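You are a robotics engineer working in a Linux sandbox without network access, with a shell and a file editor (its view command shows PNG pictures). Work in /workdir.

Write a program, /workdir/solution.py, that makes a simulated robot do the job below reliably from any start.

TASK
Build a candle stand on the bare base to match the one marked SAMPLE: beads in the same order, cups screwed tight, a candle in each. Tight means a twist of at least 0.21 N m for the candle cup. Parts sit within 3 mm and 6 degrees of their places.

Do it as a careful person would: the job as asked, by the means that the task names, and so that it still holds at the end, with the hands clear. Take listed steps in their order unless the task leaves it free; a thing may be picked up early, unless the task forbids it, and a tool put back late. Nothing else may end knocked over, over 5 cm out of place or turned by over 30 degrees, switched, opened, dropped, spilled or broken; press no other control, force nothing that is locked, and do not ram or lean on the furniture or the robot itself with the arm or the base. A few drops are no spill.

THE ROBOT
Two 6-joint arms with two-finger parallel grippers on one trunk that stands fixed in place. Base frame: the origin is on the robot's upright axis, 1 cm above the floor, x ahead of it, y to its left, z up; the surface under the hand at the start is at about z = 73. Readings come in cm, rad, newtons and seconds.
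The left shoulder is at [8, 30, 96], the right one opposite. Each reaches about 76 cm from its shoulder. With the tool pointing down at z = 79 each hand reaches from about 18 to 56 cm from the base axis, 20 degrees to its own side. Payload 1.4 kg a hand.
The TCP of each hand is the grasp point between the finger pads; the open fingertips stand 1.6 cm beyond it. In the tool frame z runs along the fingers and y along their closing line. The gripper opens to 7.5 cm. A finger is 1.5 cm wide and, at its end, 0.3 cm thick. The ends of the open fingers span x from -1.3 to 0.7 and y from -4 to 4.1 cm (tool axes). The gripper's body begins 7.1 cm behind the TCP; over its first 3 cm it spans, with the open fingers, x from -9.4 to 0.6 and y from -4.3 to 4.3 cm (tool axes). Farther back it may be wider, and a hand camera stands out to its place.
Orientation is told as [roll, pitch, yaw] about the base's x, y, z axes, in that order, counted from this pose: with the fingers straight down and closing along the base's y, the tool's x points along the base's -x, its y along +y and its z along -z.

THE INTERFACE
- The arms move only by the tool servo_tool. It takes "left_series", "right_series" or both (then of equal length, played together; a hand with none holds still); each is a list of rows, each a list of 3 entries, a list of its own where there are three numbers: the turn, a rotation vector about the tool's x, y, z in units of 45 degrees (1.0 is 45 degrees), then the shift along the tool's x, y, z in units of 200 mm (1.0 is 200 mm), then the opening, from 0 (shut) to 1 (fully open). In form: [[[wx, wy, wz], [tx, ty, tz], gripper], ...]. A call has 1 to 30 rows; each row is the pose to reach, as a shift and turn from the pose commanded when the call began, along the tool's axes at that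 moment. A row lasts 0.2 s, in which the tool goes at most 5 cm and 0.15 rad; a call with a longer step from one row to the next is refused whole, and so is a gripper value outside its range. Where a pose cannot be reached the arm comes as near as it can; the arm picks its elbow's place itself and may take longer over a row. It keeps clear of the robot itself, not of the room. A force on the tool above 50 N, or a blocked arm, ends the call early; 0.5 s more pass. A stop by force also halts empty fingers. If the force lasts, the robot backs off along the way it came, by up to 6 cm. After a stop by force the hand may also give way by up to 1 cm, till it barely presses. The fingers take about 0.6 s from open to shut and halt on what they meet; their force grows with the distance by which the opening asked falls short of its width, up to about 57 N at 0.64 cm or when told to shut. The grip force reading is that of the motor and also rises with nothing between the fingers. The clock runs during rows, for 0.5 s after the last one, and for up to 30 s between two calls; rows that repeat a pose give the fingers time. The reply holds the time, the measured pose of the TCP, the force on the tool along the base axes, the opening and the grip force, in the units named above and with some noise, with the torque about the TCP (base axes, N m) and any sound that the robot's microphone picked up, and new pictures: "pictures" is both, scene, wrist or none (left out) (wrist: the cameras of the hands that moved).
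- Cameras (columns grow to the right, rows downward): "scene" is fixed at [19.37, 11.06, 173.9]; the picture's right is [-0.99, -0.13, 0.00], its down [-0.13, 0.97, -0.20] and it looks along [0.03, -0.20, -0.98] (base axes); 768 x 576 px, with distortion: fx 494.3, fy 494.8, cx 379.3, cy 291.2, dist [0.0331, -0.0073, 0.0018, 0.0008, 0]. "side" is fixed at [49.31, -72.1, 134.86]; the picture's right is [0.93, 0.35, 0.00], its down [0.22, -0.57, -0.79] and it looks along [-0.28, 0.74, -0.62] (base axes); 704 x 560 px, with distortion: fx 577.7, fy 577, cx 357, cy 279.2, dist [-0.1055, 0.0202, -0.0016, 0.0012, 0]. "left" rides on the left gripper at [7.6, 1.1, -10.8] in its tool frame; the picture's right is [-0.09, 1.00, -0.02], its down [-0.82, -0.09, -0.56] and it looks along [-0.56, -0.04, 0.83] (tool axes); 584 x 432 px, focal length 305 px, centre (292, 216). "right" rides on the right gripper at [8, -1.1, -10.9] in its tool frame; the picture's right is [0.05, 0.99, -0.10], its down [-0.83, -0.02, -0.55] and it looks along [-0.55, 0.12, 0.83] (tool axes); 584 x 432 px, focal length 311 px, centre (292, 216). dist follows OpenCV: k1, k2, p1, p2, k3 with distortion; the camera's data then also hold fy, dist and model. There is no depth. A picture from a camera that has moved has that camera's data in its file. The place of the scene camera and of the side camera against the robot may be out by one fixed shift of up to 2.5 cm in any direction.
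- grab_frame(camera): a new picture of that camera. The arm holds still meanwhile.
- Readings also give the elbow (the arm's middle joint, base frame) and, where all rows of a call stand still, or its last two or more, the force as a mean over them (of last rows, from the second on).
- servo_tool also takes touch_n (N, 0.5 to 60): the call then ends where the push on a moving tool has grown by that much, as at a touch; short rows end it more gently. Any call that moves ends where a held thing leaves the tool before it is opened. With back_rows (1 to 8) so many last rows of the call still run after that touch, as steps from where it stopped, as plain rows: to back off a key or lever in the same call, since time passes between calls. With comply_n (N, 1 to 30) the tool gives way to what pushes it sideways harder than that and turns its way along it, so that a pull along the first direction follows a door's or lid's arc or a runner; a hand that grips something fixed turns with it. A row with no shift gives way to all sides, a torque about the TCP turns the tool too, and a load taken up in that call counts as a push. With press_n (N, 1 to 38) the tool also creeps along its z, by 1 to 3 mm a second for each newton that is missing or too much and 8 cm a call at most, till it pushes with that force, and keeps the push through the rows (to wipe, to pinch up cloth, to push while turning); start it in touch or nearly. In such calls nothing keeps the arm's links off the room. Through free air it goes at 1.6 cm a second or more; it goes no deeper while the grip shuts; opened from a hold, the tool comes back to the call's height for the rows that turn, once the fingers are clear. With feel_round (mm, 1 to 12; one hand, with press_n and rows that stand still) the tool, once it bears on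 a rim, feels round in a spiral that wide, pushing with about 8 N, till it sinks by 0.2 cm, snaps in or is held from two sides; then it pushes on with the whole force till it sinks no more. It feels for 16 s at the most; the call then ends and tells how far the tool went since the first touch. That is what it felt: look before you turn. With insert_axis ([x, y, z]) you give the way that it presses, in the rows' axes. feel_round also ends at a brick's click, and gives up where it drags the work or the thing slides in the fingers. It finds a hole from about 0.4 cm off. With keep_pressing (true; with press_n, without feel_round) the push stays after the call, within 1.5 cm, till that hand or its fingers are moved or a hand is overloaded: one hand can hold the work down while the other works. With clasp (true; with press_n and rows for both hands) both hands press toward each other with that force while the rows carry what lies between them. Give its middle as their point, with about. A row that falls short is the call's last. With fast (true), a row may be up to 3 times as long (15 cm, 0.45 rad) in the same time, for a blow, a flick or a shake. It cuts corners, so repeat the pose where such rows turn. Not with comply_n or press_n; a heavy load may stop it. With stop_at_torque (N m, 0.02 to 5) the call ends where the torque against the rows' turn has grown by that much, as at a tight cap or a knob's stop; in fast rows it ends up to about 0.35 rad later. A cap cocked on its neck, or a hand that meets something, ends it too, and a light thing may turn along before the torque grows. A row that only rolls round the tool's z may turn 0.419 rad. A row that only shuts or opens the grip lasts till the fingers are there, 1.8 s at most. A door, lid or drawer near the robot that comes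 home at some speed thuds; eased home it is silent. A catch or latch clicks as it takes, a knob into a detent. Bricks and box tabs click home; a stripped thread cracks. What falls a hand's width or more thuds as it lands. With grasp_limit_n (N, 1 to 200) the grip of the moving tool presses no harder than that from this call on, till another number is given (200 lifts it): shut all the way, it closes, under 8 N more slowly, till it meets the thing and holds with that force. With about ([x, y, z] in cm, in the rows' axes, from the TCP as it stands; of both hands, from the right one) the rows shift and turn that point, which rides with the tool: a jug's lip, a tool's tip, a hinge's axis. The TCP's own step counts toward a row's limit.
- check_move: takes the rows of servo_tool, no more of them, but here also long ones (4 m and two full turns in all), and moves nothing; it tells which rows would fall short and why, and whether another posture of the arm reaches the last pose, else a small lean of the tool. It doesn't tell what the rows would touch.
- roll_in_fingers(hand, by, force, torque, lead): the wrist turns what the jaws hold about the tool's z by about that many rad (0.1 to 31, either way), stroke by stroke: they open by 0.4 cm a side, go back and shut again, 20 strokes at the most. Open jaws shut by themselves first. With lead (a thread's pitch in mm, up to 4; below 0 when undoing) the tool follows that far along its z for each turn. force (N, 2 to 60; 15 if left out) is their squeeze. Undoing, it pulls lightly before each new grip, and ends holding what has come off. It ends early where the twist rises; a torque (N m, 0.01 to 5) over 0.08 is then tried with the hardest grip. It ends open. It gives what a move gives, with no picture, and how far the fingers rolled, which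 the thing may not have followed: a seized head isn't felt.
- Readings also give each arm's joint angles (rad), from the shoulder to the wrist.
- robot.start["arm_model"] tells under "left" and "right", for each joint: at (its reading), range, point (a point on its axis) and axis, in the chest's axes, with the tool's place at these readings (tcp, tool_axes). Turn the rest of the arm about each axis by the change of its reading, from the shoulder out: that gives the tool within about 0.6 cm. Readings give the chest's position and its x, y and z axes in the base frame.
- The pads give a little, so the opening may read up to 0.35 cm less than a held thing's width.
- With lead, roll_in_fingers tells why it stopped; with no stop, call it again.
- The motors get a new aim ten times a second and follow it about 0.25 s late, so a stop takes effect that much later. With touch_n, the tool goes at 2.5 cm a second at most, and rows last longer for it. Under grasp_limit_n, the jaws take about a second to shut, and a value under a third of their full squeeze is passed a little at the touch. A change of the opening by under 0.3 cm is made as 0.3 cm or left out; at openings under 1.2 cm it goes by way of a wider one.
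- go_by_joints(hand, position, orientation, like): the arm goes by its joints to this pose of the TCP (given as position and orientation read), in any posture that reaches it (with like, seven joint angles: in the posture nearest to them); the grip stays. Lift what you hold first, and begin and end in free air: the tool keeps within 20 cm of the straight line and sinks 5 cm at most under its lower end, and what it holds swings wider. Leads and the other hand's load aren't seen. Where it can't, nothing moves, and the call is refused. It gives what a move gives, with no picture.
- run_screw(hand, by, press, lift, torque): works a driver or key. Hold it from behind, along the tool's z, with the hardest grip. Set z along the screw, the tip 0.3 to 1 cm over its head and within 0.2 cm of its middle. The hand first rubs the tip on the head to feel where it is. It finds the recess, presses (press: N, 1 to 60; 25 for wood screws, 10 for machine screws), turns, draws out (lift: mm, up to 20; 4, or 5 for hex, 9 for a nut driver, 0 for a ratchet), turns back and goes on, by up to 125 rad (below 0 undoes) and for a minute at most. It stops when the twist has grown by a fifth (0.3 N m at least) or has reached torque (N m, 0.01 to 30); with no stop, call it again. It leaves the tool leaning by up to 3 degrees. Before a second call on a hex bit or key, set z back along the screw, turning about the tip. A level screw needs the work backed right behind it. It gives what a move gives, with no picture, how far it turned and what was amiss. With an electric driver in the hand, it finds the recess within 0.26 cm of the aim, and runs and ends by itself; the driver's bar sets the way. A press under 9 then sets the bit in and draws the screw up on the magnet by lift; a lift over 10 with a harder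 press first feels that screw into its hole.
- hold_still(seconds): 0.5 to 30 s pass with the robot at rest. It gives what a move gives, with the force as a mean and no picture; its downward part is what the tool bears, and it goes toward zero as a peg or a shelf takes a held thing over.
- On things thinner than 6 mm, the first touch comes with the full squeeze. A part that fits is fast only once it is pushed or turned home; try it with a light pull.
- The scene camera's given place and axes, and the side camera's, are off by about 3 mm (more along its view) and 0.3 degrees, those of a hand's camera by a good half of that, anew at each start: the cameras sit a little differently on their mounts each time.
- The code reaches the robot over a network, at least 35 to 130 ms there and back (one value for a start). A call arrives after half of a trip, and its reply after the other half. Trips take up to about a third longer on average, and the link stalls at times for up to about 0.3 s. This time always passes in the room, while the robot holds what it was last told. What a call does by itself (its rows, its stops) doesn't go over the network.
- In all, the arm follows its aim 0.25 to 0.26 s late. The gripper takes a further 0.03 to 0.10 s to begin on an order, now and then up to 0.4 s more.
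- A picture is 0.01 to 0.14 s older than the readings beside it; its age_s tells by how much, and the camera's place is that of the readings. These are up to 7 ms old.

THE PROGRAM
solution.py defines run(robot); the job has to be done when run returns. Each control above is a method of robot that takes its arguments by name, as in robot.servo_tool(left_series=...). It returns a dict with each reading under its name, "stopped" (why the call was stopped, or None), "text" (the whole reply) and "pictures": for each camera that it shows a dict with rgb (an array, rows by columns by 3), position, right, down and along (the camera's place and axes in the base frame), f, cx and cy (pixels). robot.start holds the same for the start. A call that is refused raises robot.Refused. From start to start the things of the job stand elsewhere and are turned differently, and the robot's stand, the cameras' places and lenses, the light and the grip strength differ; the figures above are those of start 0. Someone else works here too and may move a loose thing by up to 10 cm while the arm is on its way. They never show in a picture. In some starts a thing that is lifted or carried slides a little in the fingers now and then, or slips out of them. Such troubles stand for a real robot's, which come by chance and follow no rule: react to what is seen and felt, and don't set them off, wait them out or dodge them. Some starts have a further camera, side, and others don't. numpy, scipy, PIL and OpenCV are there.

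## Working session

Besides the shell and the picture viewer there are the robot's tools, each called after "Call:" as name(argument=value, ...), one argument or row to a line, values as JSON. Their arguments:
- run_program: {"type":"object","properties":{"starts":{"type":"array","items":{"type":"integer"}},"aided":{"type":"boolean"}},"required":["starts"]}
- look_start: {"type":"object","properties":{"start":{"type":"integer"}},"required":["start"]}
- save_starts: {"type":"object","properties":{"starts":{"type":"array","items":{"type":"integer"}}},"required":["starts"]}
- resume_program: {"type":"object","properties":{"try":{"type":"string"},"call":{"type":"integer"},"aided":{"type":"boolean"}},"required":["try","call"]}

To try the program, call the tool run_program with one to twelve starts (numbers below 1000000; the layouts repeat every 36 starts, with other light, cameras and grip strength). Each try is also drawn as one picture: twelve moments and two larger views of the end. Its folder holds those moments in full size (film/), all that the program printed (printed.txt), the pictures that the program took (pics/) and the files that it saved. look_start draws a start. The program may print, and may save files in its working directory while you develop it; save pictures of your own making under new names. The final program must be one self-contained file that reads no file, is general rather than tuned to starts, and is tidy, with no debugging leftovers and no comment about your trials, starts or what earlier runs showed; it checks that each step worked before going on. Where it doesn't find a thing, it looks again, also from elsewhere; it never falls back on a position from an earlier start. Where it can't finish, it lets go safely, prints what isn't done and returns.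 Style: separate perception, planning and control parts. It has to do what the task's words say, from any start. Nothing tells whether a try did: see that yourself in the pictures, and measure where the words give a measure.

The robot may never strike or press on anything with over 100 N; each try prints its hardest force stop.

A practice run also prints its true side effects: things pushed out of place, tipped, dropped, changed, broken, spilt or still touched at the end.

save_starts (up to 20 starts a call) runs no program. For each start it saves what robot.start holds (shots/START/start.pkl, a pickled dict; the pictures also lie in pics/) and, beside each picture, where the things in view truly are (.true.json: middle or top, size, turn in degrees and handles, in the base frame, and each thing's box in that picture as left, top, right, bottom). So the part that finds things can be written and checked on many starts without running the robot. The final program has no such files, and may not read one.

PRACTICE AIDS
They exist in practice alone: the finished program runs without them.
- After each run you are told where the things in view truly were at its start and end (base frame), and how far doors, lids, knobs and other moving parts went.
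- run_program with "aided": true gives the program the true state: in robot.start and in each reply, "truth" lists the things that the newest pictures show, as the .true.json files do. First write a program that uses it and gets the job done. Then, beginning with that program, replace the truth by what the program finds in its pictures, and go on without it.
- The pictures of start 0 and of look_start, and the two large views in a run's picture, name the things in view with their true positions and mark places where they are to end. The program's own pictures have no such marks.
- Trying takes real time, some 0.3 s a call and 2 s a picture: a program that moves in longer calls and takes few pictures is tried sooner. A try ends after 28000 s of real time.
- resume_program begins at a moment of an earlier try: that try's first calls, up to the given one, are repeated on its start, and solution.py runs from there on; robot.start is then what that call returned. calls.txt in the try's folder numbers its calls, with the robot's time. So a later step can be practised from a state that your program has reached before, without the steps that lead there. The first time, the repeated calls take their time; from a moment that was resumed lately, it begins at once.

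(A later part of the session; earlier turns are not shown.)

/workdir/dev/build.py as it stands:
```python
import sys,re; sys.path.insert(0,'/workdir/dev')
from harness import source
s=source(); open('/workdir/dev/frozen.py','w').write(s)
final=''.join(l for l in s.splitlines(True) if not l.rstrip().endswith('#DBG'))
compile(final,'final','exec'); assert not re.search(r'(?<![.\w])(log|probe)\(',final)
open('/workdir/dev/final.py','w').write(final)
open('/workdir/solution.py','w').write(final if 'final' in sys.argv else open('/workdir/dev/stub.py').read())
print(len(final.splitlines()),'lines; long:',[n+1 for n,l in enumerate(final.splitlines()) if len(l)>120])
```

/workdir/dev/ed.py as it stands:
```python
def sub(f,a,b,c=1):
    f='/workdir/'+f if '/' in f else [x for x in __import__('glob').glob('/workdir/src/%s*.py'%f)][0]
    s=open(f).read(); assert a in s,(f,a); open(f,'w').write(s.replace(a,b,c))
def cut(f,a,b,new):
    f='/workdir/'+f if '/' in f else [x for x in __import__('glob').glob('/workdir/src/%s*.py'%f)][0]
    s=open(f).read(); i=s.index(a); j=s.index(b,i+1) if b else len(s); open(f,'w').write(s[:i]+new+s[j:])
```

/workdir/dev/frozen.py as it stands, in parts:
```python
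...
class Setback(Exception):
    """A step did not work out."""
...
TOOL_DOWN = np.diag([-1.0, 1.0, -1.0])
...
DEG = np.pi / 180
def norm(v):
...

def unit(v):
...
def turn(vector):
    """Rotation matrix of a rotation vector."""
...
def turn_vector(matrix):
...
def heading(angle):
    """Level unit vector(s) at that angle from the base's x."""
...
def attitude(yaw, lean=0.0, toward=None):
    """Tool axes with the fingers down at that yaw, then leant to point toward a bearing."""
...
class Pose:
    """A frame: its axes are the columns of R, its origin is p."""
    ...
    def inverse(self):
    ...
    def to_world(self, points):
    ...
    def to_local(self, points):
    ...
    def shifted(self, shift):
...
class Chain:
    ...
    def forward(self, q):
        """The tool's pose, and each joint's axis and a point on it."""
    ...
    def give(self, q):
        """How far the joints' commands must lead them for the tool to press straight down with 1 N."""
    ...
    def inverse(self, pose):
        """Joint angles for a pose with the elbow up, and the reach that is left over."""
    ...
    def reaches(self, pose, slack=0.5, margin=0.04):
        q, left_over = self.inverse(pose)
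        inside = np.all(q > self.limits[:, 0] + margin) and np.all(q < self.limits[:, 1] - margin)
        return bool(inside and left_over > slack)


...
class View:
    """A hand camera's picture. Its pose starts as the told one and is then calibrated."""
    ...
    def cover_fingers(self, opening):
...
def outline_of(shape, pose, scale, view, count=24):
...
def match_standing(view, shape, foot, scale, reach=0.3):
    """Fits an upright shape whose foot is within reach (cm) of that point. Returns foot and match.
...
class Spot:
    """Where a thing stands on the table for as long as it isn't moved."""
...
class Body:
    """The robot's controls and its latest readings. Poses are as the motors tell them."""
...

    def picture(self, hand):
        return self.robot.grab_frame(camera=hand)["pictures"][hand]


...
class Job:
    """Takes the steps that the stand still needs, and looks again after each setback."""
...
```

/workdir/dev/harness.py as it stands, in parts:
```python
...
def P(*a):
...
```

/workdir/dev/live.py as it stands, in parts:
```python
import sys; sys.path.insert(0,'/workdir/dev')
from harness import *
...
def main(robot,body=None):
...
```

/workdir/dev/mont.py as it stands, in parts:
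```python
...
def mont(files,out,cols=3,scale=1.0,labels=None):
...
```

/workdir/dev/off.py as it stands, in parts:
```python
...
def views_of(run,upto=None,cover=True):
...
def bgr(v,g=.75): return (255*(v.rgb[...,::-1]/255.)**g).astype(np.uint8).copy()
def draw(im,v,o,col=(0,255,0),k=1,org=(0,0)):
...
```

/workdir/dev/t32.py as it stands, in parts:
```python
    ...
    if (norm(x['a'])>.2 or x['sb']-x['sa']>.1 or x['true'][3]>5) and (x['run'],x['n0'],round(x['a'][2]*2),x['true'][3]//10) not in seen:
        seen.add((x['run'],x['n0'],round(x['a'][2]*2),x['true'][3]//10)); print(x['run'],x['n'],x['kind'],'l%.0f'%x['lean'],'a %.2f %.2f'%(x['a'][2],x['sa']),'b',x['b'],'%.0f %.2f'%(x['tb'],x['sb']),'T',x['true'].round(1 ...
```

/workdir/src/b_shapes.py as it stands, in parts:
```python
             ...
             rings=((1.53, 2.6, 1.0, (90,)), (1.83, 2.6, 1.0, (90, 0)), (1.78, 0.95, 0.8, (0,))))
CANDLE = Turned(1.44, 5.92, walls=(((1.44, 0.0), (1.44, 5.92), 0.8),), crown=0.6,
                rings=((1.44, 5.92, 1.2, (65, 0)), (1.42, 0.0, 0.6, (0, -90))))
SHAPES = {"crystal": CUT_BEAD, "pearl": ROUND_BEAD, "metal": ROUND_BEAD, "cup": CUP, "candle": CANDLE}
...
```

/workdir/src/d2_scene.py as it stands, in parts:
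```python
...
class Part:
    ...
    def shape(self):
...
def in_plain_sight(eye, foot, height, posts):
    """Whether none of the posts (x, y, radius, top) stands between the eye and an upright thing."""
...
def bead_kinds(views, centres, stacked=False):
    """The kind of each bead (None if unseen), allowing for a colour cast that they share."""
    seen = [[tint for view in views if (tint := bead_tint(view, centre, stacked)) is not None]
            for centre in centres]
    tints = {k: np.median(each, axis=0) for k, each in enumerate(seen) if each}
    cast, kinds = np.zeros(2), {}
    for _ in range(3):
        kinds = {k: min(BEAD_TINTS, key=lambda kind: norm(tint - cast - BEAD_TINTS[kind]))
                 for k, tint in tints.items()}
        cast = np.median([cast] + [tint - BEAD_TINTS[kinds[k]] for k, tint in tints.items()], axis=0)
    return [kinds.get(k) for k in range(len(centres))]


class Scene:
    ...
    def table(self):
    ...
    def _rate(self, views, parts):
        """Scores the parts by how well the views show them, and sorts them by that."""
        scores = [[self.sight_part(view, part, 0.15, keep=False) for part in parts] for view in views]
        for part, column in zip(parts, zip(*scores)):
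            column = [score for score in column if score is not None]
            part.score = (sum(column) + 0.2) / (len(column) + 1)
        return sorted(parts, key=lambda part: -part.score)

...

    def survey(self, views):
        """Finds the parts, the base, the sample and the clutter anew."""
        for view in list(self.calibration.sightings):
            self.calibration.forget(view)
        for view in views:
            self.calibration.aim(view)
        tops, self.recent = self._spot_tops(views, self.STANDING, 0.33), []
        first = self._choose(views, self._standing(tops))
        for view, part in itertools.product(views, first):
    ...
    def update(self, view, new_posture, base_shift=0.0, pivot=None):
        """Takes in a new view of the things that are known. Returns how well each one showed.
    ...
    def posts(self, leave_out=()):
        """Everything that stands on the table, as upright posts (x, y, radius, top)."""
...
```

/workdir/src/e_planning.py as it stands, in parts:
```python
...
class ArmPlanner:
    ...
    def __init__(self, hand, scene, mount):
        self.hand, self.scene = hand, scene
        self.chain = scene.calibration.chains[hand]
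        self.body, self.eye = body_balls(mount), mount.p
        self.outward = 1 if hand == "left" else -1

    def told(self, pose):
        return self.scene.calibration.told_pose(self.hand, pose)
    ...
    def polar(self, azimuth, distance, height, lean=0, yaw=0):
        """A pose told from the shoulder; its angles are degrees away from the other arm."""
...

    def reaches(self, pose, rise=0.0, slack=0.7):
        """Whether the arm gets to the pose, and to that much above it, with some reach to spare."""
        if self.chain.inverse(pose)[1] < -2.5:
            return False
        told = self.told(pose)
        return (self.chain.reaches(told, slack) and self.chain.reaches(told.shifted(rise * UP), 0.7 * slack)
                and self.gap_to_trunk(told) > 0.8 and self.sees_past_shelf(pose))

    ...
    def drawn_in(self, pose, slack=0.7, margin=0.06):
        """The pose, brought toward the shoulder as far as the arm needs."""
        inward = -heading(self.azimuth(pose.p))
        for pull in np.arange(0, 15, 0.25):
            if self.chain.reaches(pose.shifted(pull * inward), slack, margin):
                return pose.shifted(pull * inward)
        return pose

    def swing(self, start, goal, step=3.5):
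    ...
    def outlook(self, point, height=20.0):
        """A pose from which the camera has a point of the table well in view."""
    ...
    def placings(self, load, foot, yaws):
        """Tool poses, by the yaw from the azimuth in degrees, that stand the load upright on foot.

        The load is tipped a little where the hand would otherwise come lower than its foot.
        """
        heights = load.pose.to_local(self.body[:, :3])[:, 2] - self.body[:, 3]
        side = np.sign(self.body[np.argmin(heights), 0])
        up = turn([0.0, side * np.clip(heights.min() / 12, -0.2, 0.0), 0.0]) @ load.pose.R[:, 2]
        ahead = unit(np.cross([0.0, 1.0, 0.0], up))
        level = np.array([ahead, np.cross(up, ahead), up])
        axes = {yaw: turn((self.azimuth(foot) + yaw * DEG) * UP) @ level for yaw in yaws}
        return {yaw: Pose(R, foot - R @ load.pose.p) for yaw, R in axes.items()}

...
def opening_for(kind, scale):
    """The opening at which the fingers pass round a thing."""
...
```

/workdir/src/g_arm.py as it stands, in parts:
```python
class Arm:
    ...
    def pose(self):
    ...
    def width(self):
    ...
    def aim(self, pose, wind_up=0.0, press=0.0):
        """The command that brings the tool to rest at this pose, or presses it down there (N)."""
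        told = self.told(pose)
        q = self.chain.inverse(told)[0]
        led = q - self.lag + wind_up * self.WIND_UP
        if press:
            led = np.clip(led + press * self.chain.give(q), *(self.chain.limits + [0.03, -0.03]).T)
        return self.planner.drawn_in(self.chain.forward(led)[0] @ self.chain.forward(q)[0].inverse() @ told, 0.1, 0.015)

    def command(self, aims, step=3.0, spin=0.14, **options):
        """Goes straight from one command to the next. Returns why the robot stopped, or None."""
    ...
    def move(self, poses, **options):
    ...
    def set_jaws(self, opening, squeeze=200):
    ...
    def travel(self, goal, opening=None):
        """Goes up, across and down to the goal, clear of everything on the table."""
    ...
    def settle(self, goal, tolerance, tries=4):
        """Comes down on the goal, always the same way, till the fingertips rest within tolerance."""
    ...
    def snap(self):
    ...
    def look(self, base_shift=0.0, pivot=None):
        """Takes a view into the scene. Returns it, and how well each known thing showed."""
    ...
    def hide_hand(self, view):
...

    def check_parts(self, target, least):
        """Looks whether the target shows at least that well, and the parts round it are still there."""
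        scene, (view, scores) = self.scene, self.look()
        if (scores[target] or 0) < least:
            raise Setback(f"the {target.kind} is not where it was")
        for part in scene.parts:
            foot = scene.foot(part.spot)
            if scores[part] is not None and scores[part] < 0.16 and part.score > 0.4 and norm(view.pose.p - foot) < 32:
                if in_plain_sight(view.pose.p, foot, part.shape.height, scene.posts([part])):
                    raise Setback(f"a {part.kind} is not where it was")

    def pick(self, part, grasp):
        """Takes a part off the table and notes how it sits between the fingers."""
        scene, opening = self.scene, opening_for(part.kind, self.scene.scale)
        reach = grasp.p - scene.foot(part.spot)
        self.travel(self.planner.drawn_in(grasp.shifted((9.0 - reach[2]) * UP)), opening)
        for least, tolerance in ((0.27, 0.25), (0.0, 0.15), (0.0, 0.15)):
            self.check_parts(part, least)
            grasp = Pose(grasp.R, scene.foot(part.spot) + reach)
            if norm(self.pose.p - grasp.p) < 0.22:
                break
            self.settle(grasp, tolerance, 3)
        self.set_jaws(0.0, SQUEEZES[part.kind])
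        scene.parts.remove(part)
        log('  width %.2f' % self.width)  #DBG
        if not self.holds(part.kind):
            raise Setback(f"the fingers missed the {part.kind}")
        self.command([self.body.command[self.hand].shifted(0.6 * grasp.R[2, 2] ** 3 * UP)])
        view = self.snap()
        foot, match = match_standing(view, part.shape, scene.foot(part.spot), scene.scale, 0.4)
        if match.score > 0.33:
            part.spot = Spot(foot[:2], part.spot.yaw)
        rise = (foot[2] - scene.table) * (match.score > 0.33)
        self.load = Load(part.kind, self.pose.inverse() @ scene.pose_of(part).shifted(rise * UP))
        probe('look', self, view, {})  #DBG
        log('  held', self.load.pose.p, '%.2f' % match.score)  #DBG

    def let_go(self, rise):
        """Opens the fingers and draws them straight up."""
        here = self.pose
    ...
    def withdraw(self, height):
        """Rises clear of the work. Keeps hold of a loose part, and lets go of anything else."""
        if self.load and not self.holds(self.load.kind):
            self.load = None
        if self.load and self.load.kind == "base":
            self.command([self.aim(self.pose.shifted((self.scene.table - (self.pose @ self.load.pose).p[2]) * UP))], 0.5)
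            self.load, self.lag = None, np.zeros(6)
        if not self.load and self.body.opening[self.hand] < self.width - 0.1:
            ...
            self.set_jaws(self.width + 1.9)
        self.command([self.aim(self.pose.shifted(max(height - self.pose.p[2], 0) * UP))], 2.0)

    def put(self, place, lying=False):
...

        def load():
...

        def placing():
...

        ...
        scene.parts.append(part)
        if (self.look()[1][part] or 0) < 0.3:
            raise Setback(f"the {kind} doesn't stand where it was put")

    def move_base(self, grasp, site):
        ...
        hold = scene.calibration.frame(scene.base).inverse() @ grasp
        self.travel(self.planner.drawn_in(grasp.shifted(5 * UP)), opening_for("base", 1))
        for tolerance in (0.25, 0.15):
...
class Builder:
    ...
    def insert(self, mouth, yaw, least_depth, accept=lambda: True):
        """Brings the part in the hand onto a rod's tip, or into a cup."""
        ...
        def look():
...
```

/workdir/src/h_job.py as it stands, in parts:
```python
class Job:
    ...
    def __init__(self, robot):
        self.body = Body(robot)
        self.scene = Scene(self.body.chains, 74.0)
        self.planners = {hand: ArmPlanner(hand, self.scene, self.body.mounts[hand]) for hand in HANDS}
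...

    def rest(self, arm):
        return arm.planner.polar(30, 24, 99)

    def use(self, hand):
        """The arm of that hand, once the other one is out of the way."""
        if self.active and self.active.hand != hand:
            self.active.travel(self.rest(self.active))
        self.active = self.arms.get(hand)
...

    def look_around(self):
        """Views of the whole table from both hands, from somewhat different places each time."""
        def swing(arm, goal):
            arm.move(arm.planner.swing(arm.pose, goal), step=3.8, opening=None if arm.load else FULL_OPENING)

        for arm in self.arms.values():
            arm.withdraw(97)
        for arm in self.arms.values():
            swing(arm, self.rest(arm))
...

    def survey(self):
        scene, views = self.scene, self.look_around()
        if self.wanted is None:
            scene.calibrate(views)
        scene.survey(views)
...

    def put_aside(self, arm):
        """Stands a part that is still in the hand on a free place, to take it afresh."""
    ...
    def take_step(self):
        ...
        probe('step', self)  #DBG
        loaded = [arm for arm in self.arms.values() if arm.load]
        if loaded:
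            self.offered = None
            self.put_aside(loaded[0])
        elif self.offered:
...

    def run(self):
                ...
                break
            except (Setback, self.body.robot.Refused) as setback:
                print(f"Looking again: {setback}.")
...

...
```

```bash
cd /workdir && cat > /tmp/e.py <<'E'
import sys; sys.path.insert(0,'/workdir/dev')
from ed import *
sub('d2','return sorted(parts, key=lambda part: -part.score)','return sorted(parts, key=lambda part: -part.score - 0.06 * part.lying)')
E
python3 /tmp/e.py; python3 dev/build.py; (python3 dev/t9.py 0 > /tmp/t9a.txt 2>&1 &); (python3 dev/t9.py 1 > /tmp/t9b.txt 2>&1 &)
cat > dev/exp_sync.py <<'E'
import sys; sys.path.insert(0,'/workdir/dev')
import live
from live import *
def body(r):
    j=Job(r); a=j.arms['left']; pl=a.planner; b=j.body
    A=pl.polar(0,30,97); B=pl.polar(10,26,101)
    def home(tag):
        for g in (B,A): s=a.command(pl.swing(b.command['left'],g))
        P(tag,s,b.pose('left').p-A.p,turn_vector(b.pose('left').R@A.R.T)/DEG)
    def sync(pose):
        e=Rotation.from_matrix(pose.R@TOOL_DOWN).as_euler('xyz')
        rep=r.go_by_joints(hand='left',position=pose.p.tolist(),orientation=e.tolist(),like=list(b.reading['left_joint angles']))
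        P('gbj',rep['t']-b.reading['t'],rep['stopped']); b.reading.update(rep); P(b.pose('left').p-pose.p,b.width('left')); b.command['left']=pose
    home('first'); a.set_jaws(4.0); home('again'); sync(b.pose('left')); home('sync only')
    for far in (pl.polar(0,55,100),pl.polar(10,30,100,-70,0),pl.polar(0,30,97,10,170)):
        P(a.command(pl.swing(A,far))); home('estimate')
        sync(b.pose('left')); home('synced')
def run(robot): live.main(robot,body)
E
cp dev/exp_sync.py solution.py; grep -h -B12 "^  held" runs/0{17,18,19,20}_*/out.txt | awk '/^(ADD|FETCH)/{k=$0} /held/{print $NF, substr(k,1,80)}' | sort -n | head -12; grep -A6 "fell short" runs/020_start154/out.txt | head -20 | cut -c1-400;  grep -B1 "fell short" runs/020_start154/out.txt | cut -c1-400
```

```text
2213 lines; long: [933, 1023, 1117, 1164, 1353, 1377, 1412, 1485, 1766, 1959, 1977]
0.17 ADD 1 metal right [25.66 -1.21] t 604
0.34 FETCH crystal left [62.85 33.55] [50.   36.2  73.02] lean 42
0.38 ADD 2 cup left [36.3 -0.2] t 625
0.39 ADD 0 cup left [34.12 25.34] t 508
0.39 ADD 1 cup left [37.91 -2.17] t 877
0.40 ADD 0 cup left [34.37  4.31] t 472
0.40 ADD 1 cup left [42.61  7.6 ] t 759
0.41 ADD 0 cup left [31.85 25.89] t 564
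0.41 ADD 2 cup left [52.58 28.35] t 647
0.42 ADD 1 cup left [56.9  22.31] t 880
0.43 ADD 0 cup left [31.7  21.43] t 664
0.43 FETCH metal right [ 54.38 -22.06] [32.   -7.   74.33] lean 0
SETBACK the right arm stopped: it fell short
  #402 TEXT ['right hand out of reach, approached as far as the arm can: row 1 (row 1: joint 4 at its end (1 is at the shoulder); short by 0.5 cm and 0.122 rad)']
  #404 TEXT ['right hand out of reach, approached as far as the arm can: row 1 (row 1: joint 4 at its end (1 is at the shoulder); short by 0.4 cm and 0.035 rad)']
SETBACK the right arm stopped: it fell short
  #406 TEXT ['right hand out of reach, approached as far as the arm can: row 1 (row 1: joint 4 at its end (1 is at the shoulder); short by 0.6 cm and 0.122 rad)']
  #407 TEXT ['right hand out of reach, approached as far as the arm can: row 1 (row 1: joint 4 at its end (1 is at the shoulder); short by 0.5 cm and 0.122 rad)']
  #408 TEXT ['right hand out of reach, approached as far as the arm can: row 1 (row 1: joint 4 at its end (1 is at the shoulder); short by 0.5 cm and 0.122 rad)']
  #410 TEXT ['right hand out of reach, approached as far as the arm can: row 1 (row 1: joint 4 at its end (1 is at the shoulder); short by 0.5 cm and 0.017 rad)']
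LEFT [(1, 'metal'), (1, 'pearl'), (1, 'crystal'), (1, 'metal'), (0, 'cup'), (0, 'tighten'), (2, 'cup'), (2, 'tighten'), (1, 'cup'), (1, 'tighten'), (0, 'candle'), (2, 'candle'), (1, 'candle')]
END calls 410 t 692 real 631
  #400 TEXT ['right hand out of reach, approached as far as the arm can: row 2 (row 2: joint 4 at its end (1 is at the shoulder); short by 0.3 cm and 0.07 rad)']
SETBACK the right arm stopped: it fell short
--
  #404 TEXT ['right hand out of reach, approached as far as the arm can: row 1 (row 1: joint 4 at its end (1 is at the shoulder); short by 0.4 cm and 0.035 rad)']
SETBACK the right arm stopped: it fell shortgrep: runs/019_*/out.txt: No such file or directory
```

Call:
run_program(
  starts=[0],
  aided=true,
)

```text
start 0: the program ran to its end; ended at 39 s after 26 calls; force stops 0; side effects: none; picture: runs/023_start0/film.png
truly, at the start (base frame, cm): bare stand base middle [33.8, -7.1, 78.6], turned -99.0 degrees; crystal bead middle [47.8, 12.1, 74.1], turned -46.0 degrees; pearl bead middle [23.2, 0.3, 74.1], turned -117.0 degrees; wax candle middle [18.6, -22.3, 76.4], turned -17.0 degrees; metal bead middle [35.8, 9.3, 74.1], turned 10.0 degrees; pearl bead middle [25.8, 12.9, 74.1], turned -120.0 degrees; crystal bead middle [22.9, -34.9, 74.1], turned -149.0 degrees; metal bead middle [53.8, -0.8, 74.1], turned 74.0 degrees; wax candle middle [24.7, -16.2, 76.4], turned -149.0 degrees; crystal bead middle [31.3, 11.8, 74.1], turned -114.0 degrees; pearl bead middle [35.1, 27.7, 74.1], turned -128.0 degrees; wax candle middle [48.6, -19.7, 76.4], turned -65.0 degrees; candle cup middle [37.0, -34.3, 74.4], turned 68.0 degrees; candle cup middle [56.3, 5.2, 74.4], turned 112.0 degrees; candle cup middle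 [39.5, 16.5, 74.4], turned -111.0 degrees; earring box middle [45.7, 44.2, 73.9], turned -86.0 degrees
truly, at the end (base frame, cm): bare stand base middle [33.8, -7.1, 78.6], turned -99.0 degrees; crystal bead middle [47.8, 12.1, 74.1], turned -46.0 degrees; pearl bead middle [23.2, 0.3, 74.1], turned -117.0 degrees; wax candle middle [18.6, -22.3, 76.4], turned -17.0 degrees; metal bead middle [35.8, 9.3, 74.1], turned 10.0 degrees; pearl bead middle [25.8, 12.9, 74.1], turned -120.0 degrees; crystal bead middle [22.9, -34.9, 74.1], turned -149.0 degrees; metal bead middle [53.8, -0.8, 74.1], turned 74.0 degrees; wax candle middle [24.7, -16.2, 76.4], turned -149.0 degrees; crystal bead middle [31.3, 11.8, 74.1], turned -114.0 degrees; pearl bead middle [35.1, 27.7, 74.1], turned -128.0 degrees; wax candle middle [48.6, -19.7, 76.4], turned -65.0 degrees; candle cup middle [37.0, -34.3, 74.4], turned 68.0 degrees; candle cup middle [56.3, 5.2, 74.4], turned 112.0 degrees; candle cup middle [39.5, 16.5, 74.4], turned -111.0 degrees; earring box middle [45.7, 44.2, 73.9], turned -86.0 degrees
```

```bash
cd /workdir && cat runs/023_start0/out.txt | cut -c1-300
```

```text
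first None [-0.2   0.13  0.13] [-0.23 -0.29  0.29]
again None [-0.13  0.11  0.03] [-0.23  0.11  0.29]
gbj 0.8999999999999995 None
[-0.01  0.04  0.03] 4.01
sync only None [-0.17  0.1   0.13] [-0.23 -0.12  0.29]
  #9 TEXT ['left hand out of reach, approached as far as the arm can: row 6 (row 6: joint 4 at its end (1 is at the shoulder); short by 0.9 cm and 0.0 rad)']
it fell short
estimate None [-0.23  0.09 -0.15] [-0.11 -0.29  0.29]
gbj 0.9000000000000004 None
[ 0.02 -0.02 -0.05] 4.01
synced None [-0.28  0.06  0.1 ] [-0.12  0.17  0.29]
  #15 TEXT ['left hand out of reach, approached as far as the arm can: row 3 (row 3: joint 4 at its end (1 is at the shoulder); short by 0.7 cm and 0.122 rad)']
it fell short
estimate None [-0.15  0.1  -0.01] [-0.11  0.11  0.11]
gbj 0.7999999999999972 None
[-0.01  0.03  0.  ] 4.01
synced None [-0.23  0.14  0.02] [-0.11 -0.11  0.29]
  #21 TEXT ['left hand out of reach, approached as far as the arm can: row 19 (row 19: joint 6 at its end (1 is at the shoulder); short by 0.1 cm and 0.122 rad)']
it fell short
estimate None [-0.27 -0.01  0.06] [0.  0.  0.4]
gbj 0.7999999999999972 None
[-0.01  0.03  0.02] 4.01
synced None [-0.16  0.02  0.02] [-0.    0.17  0.29]
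END calls 26 t 39 real 18
```

```bash
cd /workdir && cat > /tmp/e.py <<'E'
import sys; sys.path.insert(0,'/workdir/dev')
from ed import *
sub('f_','''    def picture(''','''    def go_by_joints(self, hand, pose):
        angles = Rotation.from_matrix(pose.R @ TOOL_DOWN).as_euler("xyz")
        like = np.insert(self.chains[hand].inverse(pose)[0], 2, 0.0)
        reply = self.robot.go_by_joints(hand=hand, position=pose.p.tolist(), orientation=angles.tolist(),
                                        like=like.tolist())
        self.reading.update(reply)
        self.command[hand] = self.pose(hand) if reply["stopped"] else pose

    def picture(''')
sub('a_','''    def reaches(''','''    def within_limits(self, q, margin):
        return np.clip(q, self.limits[:, 0] + margin, self.limits[:, 1] - margin)

    def reaches(''')
sub('a_','''        inside = np.all(q > self.limits[:, 0] + margin) and np.all(q < self.limits[:, 1] - margin)
        return bool(inside and left_over > slack)''','''        return bool(left_over > slack and np.all(q == self.within_limits(q, margin)))''')
sub('g_','led = np.clip(led + press * self.chain.give(q), *(self.chain.limits + [0.03, -0.03]).T)','led = self.chain.within_limits(led + press * self.chain.give(q), 0.03)')
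sub('e_','''                return pose.shifted(pull * inward)
        return pose
''','''                return pose.shifted(pull * inward)
        return self.chain.forward(self.chain.within_limits(self.chain.inverse(pose)[0], margin + 0.02))[0]
''')
cut('e_','        heights = load.pose.to_local(self.body','        ahead = unit(','''        heights = load.pose.to_local(self.body[:, :3])[:, 2] - self.body[:, 3]
        tip = np.clip(-heights.min() / 12, 0.0, 1.0)
        up = turn([0.0, -np.sign(self.body[np.argmin(heights), 0]) * np.arcsin(tip), 0.0]) @ load.pose.R[:, 2]
        foot = foot + 0.8 * tip * SHAPES[load.kind].radius * UP
''')
sub('e_','The load is tipped a little where','The load is tipped where')
sub('g_','''        self.command([self.aim(self.pose.shifted(max(height - self.pose.p[2], 0) * UP))], 2.0)
''','''        way = [self.pose.shifted(rise * UP) for rise in np.arange(0, max(height - self.pose.p[2], 0) + 1, 1.9)]
        if self.command([self.aim(pose) for pose in way], 2.0):
            upright = Pose(attitude(self.planner.azimuth(self.pose.p)), way[-1].p)
            self.body.go_by_joints(self.hand, self.planner.drawn_in(upright, 2.0))
        self.lag = np.zeros(6)

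    def go_to_rest(self):
        """Swings out of the way, from high above the table."""
        if self.command([self.aim(pose) for pose in self.planner.swing(self.pose, self.planner.rest)], step=3.8):
            self.body.go_by_joints(self.hand, self.planner.rest)
''')
sub('e_','''        self.outward = 1 if hand == "left" else -1
''','''        self.outward = 1 if hand == "left" else -1
        self.rest = self.polar(30, 24, 99)
''')
cut('h_','    def rest(','    def use(','')
sub('h_','self.active.travel(self.rest(self.active))','self.active.travel(self.active.planner.rest)')
cut('h_','    def look_around(','    def survey(','''    def clear_hands(self):
        for arm in self.arms.values():
            arm.withdraw(97)
        for arm in self.arms.values():
            arm.go_to_rest()
        self.active = None

    def look_around(self):
        """Views of the whole table from both hands, from somewhat different places each time."""
        self.clear_hands()
        views, change = [], (0, 1, -1)[self.surveys % 3]
        self.surveys += 1
        for arm in self.arms.values():
            for azimuth, distance, height, lean, yaw in self.OUTLOOKS:
                goal = arm.planner.polar(azimuth + 4 * change, distance, height, lean, yaw + 12 * change)
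                arm.move(arm.planner.swing(arm.pose, goal), step=3.8, opening=None if arm.load else FULL_OPENING)
                views.append(arm.snap())
                arm.hide_hand(views[-1])
            arm.go_to_rest()
        return views

''')
cut('h_','''        for arm in self.arms.values():
            arm.withdraw(97)
            if arm.load:''','        if self.wanted is None:\n            print','''        for _ in range(3):
            with contextlib.suppress(*self.troubles):
                self.clear_hands()
                if not self.loaded():
                    break
                self.put_aside(self.loaded())
''')
sub('h_','''        loaded = [arm for arm in self.arms.values() if arm.load]
        if loaded:
            self.offered = None
            self.put_aside(loaded[0])''','''        if self.loaded():
            self.offered = None
            self.put_aside(self.loaded())''')
sub('h_','''    def clear_hands(''','''    def loaded(self):
        """An arm that holds a part, or None."""
        return next((arm for arm in self.arms.values() if arm.load), None)

    def clear_hands(''')
sub('h_','except (Setback, self.body.robot.Refused) as setback:','except self.troubles as setback:')
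sub('h_','''        self.body = Body(robot)
''','''        self.body, self.troubles = Body(robot), (Setback, robot.Refused)
''')
E
python3 /tmp/e.py; cat runs/019_start154/printed.txt; awk '{print $1,$2,$3,$4}' runs/019_start154/calls.txt | tail -3; cat dev/pm2.py; cat /tmp/t9a.txt /tmp/t9b.txt
```

```text
Looking again: the candle is not where it was.
Looking again: the candle isn't on its rod.
Looking again: the candle is not where it was.
Looking again: the candle is not where it was.
Looking again: the candle is not where it was.
Not done: candle (rod 3), candle (rod 2).
958 1678.4 s servo_tool
959 1679.2 s servo_tool
960 1682.8 s servo_tool
import sys,glob,os,cv2; sys.path.insert(0,'/workdir/dev')
from mont import mont
run='runs/'+sys.argv[1]; N=list(map(int,sys.argv[2:]))
G=[int(l.split()[0]) for l in open(run+'/calls.txt') if 'grab_frame' in l]
F=sorted([f for f in glob.glob(run+'/pics/*.png') if not os.path.basename(f).startswith('000_')],key=lambda f:int(os.path.basename(f).split('_')[0]))
sel=[(n,f) for n,f in zip(G,F) if n in N]
mont([cv2.imread(f) for n,f in sel],'view/a.png',3,1,[n for n,f in sel])
```

```bash
cd /workdir && grep grab runs/019_start154/calls.txt | awk '{printf "%s ",$1}' | tr ' ' '\n' | tail -125 | tr '\n' ' '; python3 dev/pm2.py 019_start154 $(grep grab runs/019_start154/calls.txt | awk '{print $1}' | tail -75 | awk 'NR<=12 || (NR>=36 && NR<=44) || NR>=72' | tail -12)
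```

```text
659 661 664 666 668 670 672 674 676 678 680 682 684 686 688 690 692 695 698 701 703 709 715 721 723 730 736 742 744 748 750 752 758 760 762 764 766 768 770 772 774 776 778 780 782 784 786 789 791 793 795 797 799 801 803 805 807 809 811 813 815 817 820 826 828 830 832 834 836 838 840 842 844 846 848 850 852 854 857 859 861 863 865 867 869 871 873 875 877 879 881 883 885 888 894 896 898 900 902 904 906 908 910 912 914 916 918 920 922 925 927 929 931 933 935 937 939 941 943 945 947 949 951 953 956 
```

View /workdir/view/a.png

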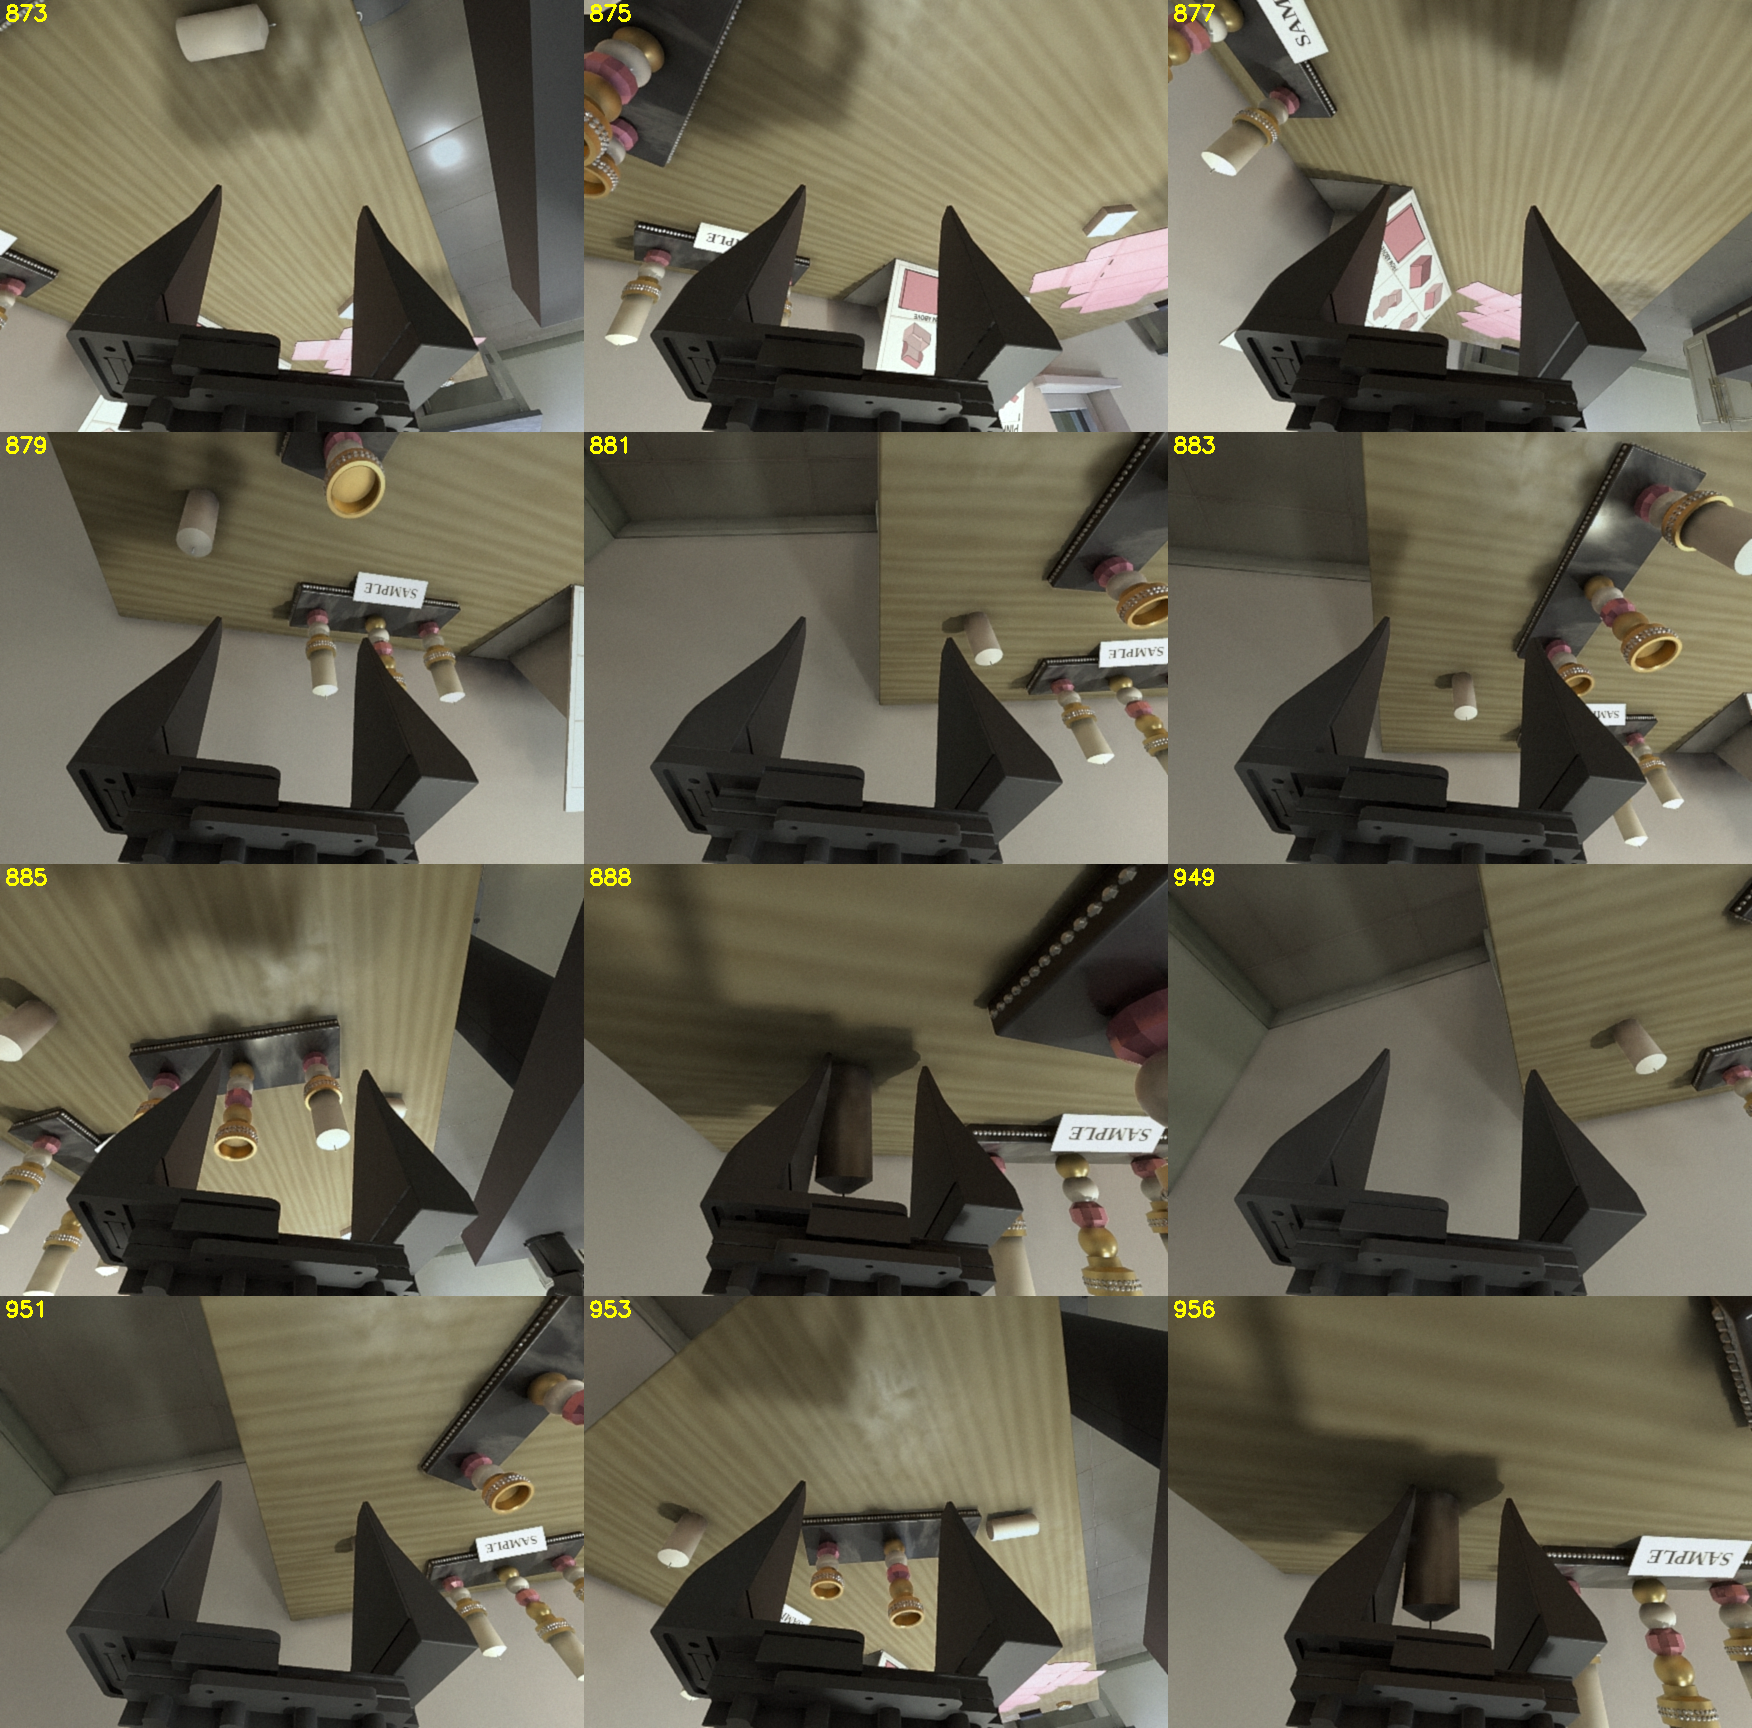

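```bash
cd /workdir && cat > dev/t53.py <<'E'
import sys,json; sys.path.insert(0,'/workdir/dev')
from off import *
run='runs/019_start154'
G=[int(l.split()[0]) for l in open(run+'/calls.txt') if 'grab_frame' in l]
F=sorted([f for f in glob.glob(run+'/pics/*.png') if not os.path.basename(f).startswith('000_')],key=lambda f:int(os.path.basename(f).split('_')[0]))
b,_,_=views_of('runs/020_start154',1); ims=[]
NEW=replace(CANDLE,walls=CANDLE.walls[:1]+(((1.44,5.92),(0.1,6.52),0.6),))
for n,f in zip(G,F):
    if n not in(820,888,956): continue
    d=json.load(open(f[:-4]+'.json')); d['rgb']=cv2.imread(f)[...,::-1].copy(); h=f.split('_')[-1][:-4]
    v=View(d,h,b.mounts[h],None); v.cover_fingers(4.8)
    for sh in (replace(CANDLE,walls=CANDLE.walls[:1]),NEW):
        best=[]
        for dist in np.arange(13,22,.5):
          for px in ((260,200),(265,200),(275,200)):
            foot=v.pose.to_world(dist*unit(np.r_[(np.array(px)-v.middle)/v.focal,1]))
            f2,m=match_standing(v,sh,foot,1.01,.7); best.append((m.score,m.seen,f2))
        s,seen,f2=max(best,key=lambda x:x[0]); print(n,'%.2f %.2f'%(s,seen),f2)
        im=bgr(v,.6); draw(im,v,outline_of(sh,Pose(np.eye(3),f2),1.01,v,48)); ims.append(cv2.resize(im[150:380,170:370],None,fx=2.5,fy=2.5))
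mont(ims,'view/a.png',3,1)
E
python3 dev/t53.py; cat /tmp/t9a.txt /tmp/t9b.txt | cut -c1-220
```

```text
820 0.16 0.82 [ 58.57 -28.95  75.93]
820 0.16 0.82 [ 58.57 -28.95  75.93]
888 0.58 0.28 [ 61.4  -31.23  75.3 ]
888 0.58 0.21 [ 61.4  -31.23  75.3 ]
956 0.54 0.33 [ 63.43 -29.72  75.04]
956 0.57 0.71 [ 66.14 -29.23  73.78]
```

View /workdir/view/a.png

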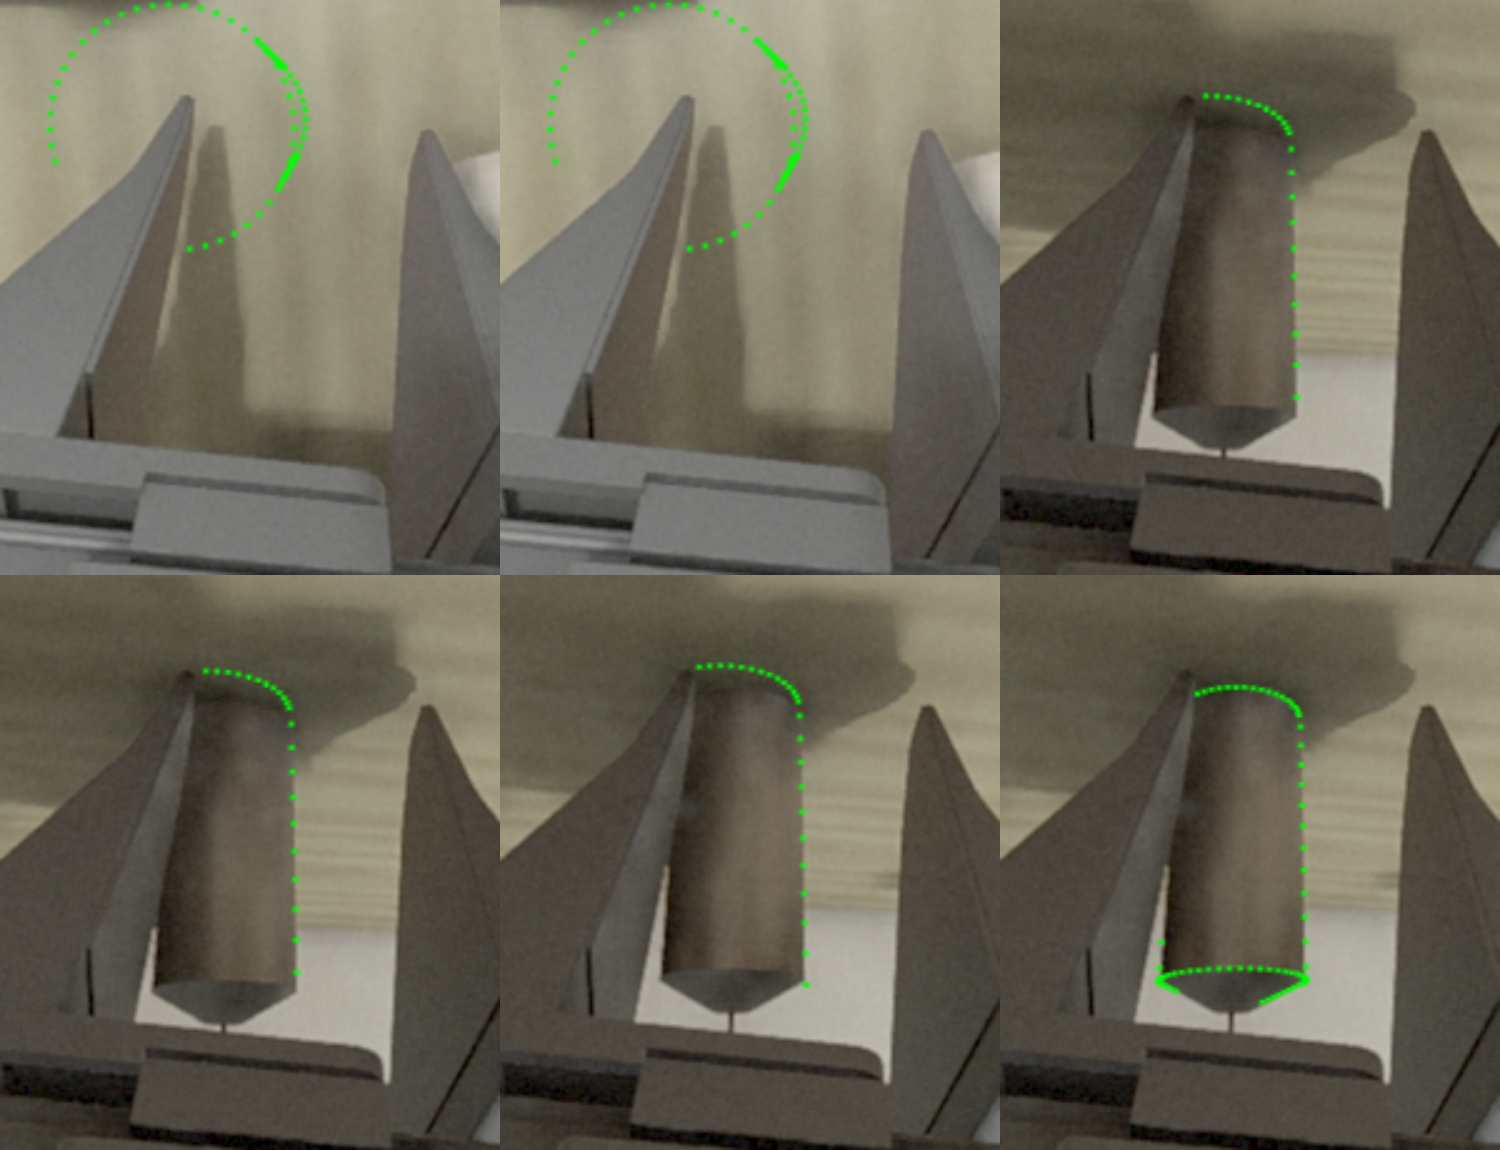

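```bash
cd /workdir && cat > /tmp/e.py <<'E'
import sys; sys.path.insert(0,'/workdir/dev')
from ed import *
sub('b_','walls=(((1.44, 0.0), (1.44, 5.92), 0.8),), crown=0.6,','crown=0.6,\n                walls=(((1.44, 0.0), (1.44, 5.92), 0.8), ((1.44, 5.92), (0.2, 6.52), 0.4)),')
sub('e_','''    def swing(''','''    def hover(self, grasp, rise):
        """A pose that far above a grasp. Near the end of its reach the hand leans out to get there."""
        axis = heading(self.azimuth(grasp.p) - np.pi / 2)
        for lean in range(0, 19, 2):
            pose = Pose(turn(lean * DEG * axis) @ grasp.R, grasp.p + rise * UP)
            if self.chain.reaches(self.told(pose), 0.5, 0.06):
                return pose
        return self.drawn_in(pose)

    def swing(''')
cut('g_','    def check_parts(','        self.set_jaws(0.0, SQUEEZES','''    def shows(self, target):
        """Looks whether the target is at its spot. The parts round it have to be at theirs."""
        scene, (view, scores) = self.scene, self.look()
        for part in scene.parts:
            foot = scene.foot(part.spot)
            missing = part is not target and scores[part] is not None and scores[part] < 0.16 and part.score > 0.4
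            if missing and norm(view.pose.p - foot) < 32 and not part.lying:
                if in_plain_sight(view.pose.p, foot, part.shape.height, scene.posts([part])):
                    raise Setback(f"a {part.kind} is not where it was")
        return (scores[target] or 0) > 0.28

    def shows_from_afar(self, target):
        self.travel(self.planner.outlook(target.spot.xy), FULL_OPENING)
        return self.shows(target)

    def pick(self, part, grasp):
        """Takes a part off the table and notes how it sits between the fingers."""
        scene, opening = self.scene, opening_for(part.kind, self.scene.scale)
        reach = grasp.p - scene.foot(part.spot)
        hover = self.planner.hover(grasp, 9.0 - reach[2])
        self.travel(hover, opening)
        if not self.shows(part):
            if not self.shows_from_afar(part):
                raise Setback(f"the {part.kind} is not where it was")
            self.travel(hover, opening)
        for tolerance in (0.25, 0.15, 0.15):
            self.settle(Pose(grasp.R, scene.foot(part.spot) + reach), tolerance, 3)
            self.shows(part)
            if norm(self.pose.p - scene.foot(part.spot) - reach) < 0.22:
                break
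''')
sub('g_','''        if (self.look()[1][part] or 0) < 0.3:
''','''        if not (self.shows(part) or self.shows_from_afar(part)):
''')
sub('g_','self.travel(self.planner.drawn_in(grasp.shifted(5 * UP)), opening_for("base", 1))','self.travel(self.planner.hover(grasp, 5.0), opening_for("base", 1))')
sub('g_','''        log('  held', self.load.pose.p, '%.2f' % match.score)  #DBG
''','''        log('  held', self.load.pose.p, '%.2f' % match.score)  #DBG
        if match.score < 0.22 and grasp.R[2, 2] < -0.99 and not part.lying:
            raise Setback(f"the {part.kind} doesn't sit upright in the fingers")
''')
E
python3 /tmp/e.py; sleep 240; cat /tmp/t9a.txt /tmp/t9b.txt | cut -c1-220
```

```text
(no output)
```

```bash
cd /workdir && cat > /tmp/e.py <<'E'
import sys; sys.path.insert(0,'/workdir/dev')
from ed import *
sub('g_','''        if match.score < 0.22 and grasp.R[2, 2] < -0.99 and not part.lying:
            raise Setback(f"the {part.kind} doesn't sit upright in the fingers")
''','')
sub('g_','''        if match.score > 0.33:
            part.spot = Spot(foot''','''        if match.score < 0.25 and part.kind in BEAD_TINTS and not part.lying and grasp.R[2, 2] < -0.99:
            raise Setback(f"the {part.kind} doesn't stand upright")
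        if match.score > 0.33:
            part.spot = Spot(foot''')
E
python3 /tmp/e.py; while pgrep -f t9.py >/dev/null; do sleep 5; done & sleep 200; cat /tmp/t9a.txt /tmp/t9b.txt | cut -c1-220; pgrep -fa "python3 dev/t9"
```

```text
(no output)
```

```bash
cd /workdir && ls -la /tmp/t9a.txt /tmp/sc*.pkl | head; ps aux | grep -c t9
```

```text
-rw-r--r-- 1 agent agent 28589513 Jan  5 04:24 /tmp/sc0.pkl
-rw-r--r-- 1 agent agent 29559288 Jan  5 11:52 /tmp/sc009_start0.pkl
-rw-r--r-- 1 agent agent 29534621 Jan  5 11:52 /tmp/sc009_start2.pkl
-rw-r--r-- 1 agent agent 25417645 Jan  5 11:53 /tmp/sc010_start37.pkl
-rw-r--r-- 1 agent agent 25489376 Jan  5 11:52 /tmp/sc010_start39.pkl
-rw-r--r-- 1 agent agent 25468572 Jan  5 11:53 /tmp/sc010_start41.pkl
-rw-r--r-- 1 agent agent 25388877 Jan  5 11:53 /tmp/sc010_start42.pkl
-rw-r--r-- 1 agent agent 25541835 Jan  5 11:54 /tmp/sc010_start44.pkl
-rw-r--r-- 1 agent agent 25496597 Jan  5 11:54 /tmp/sc010_start47.pkl
-rw-r--r-- 1 agent agent 25470338 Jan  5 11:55 /tmp/sc010_start48.pkl
3
```

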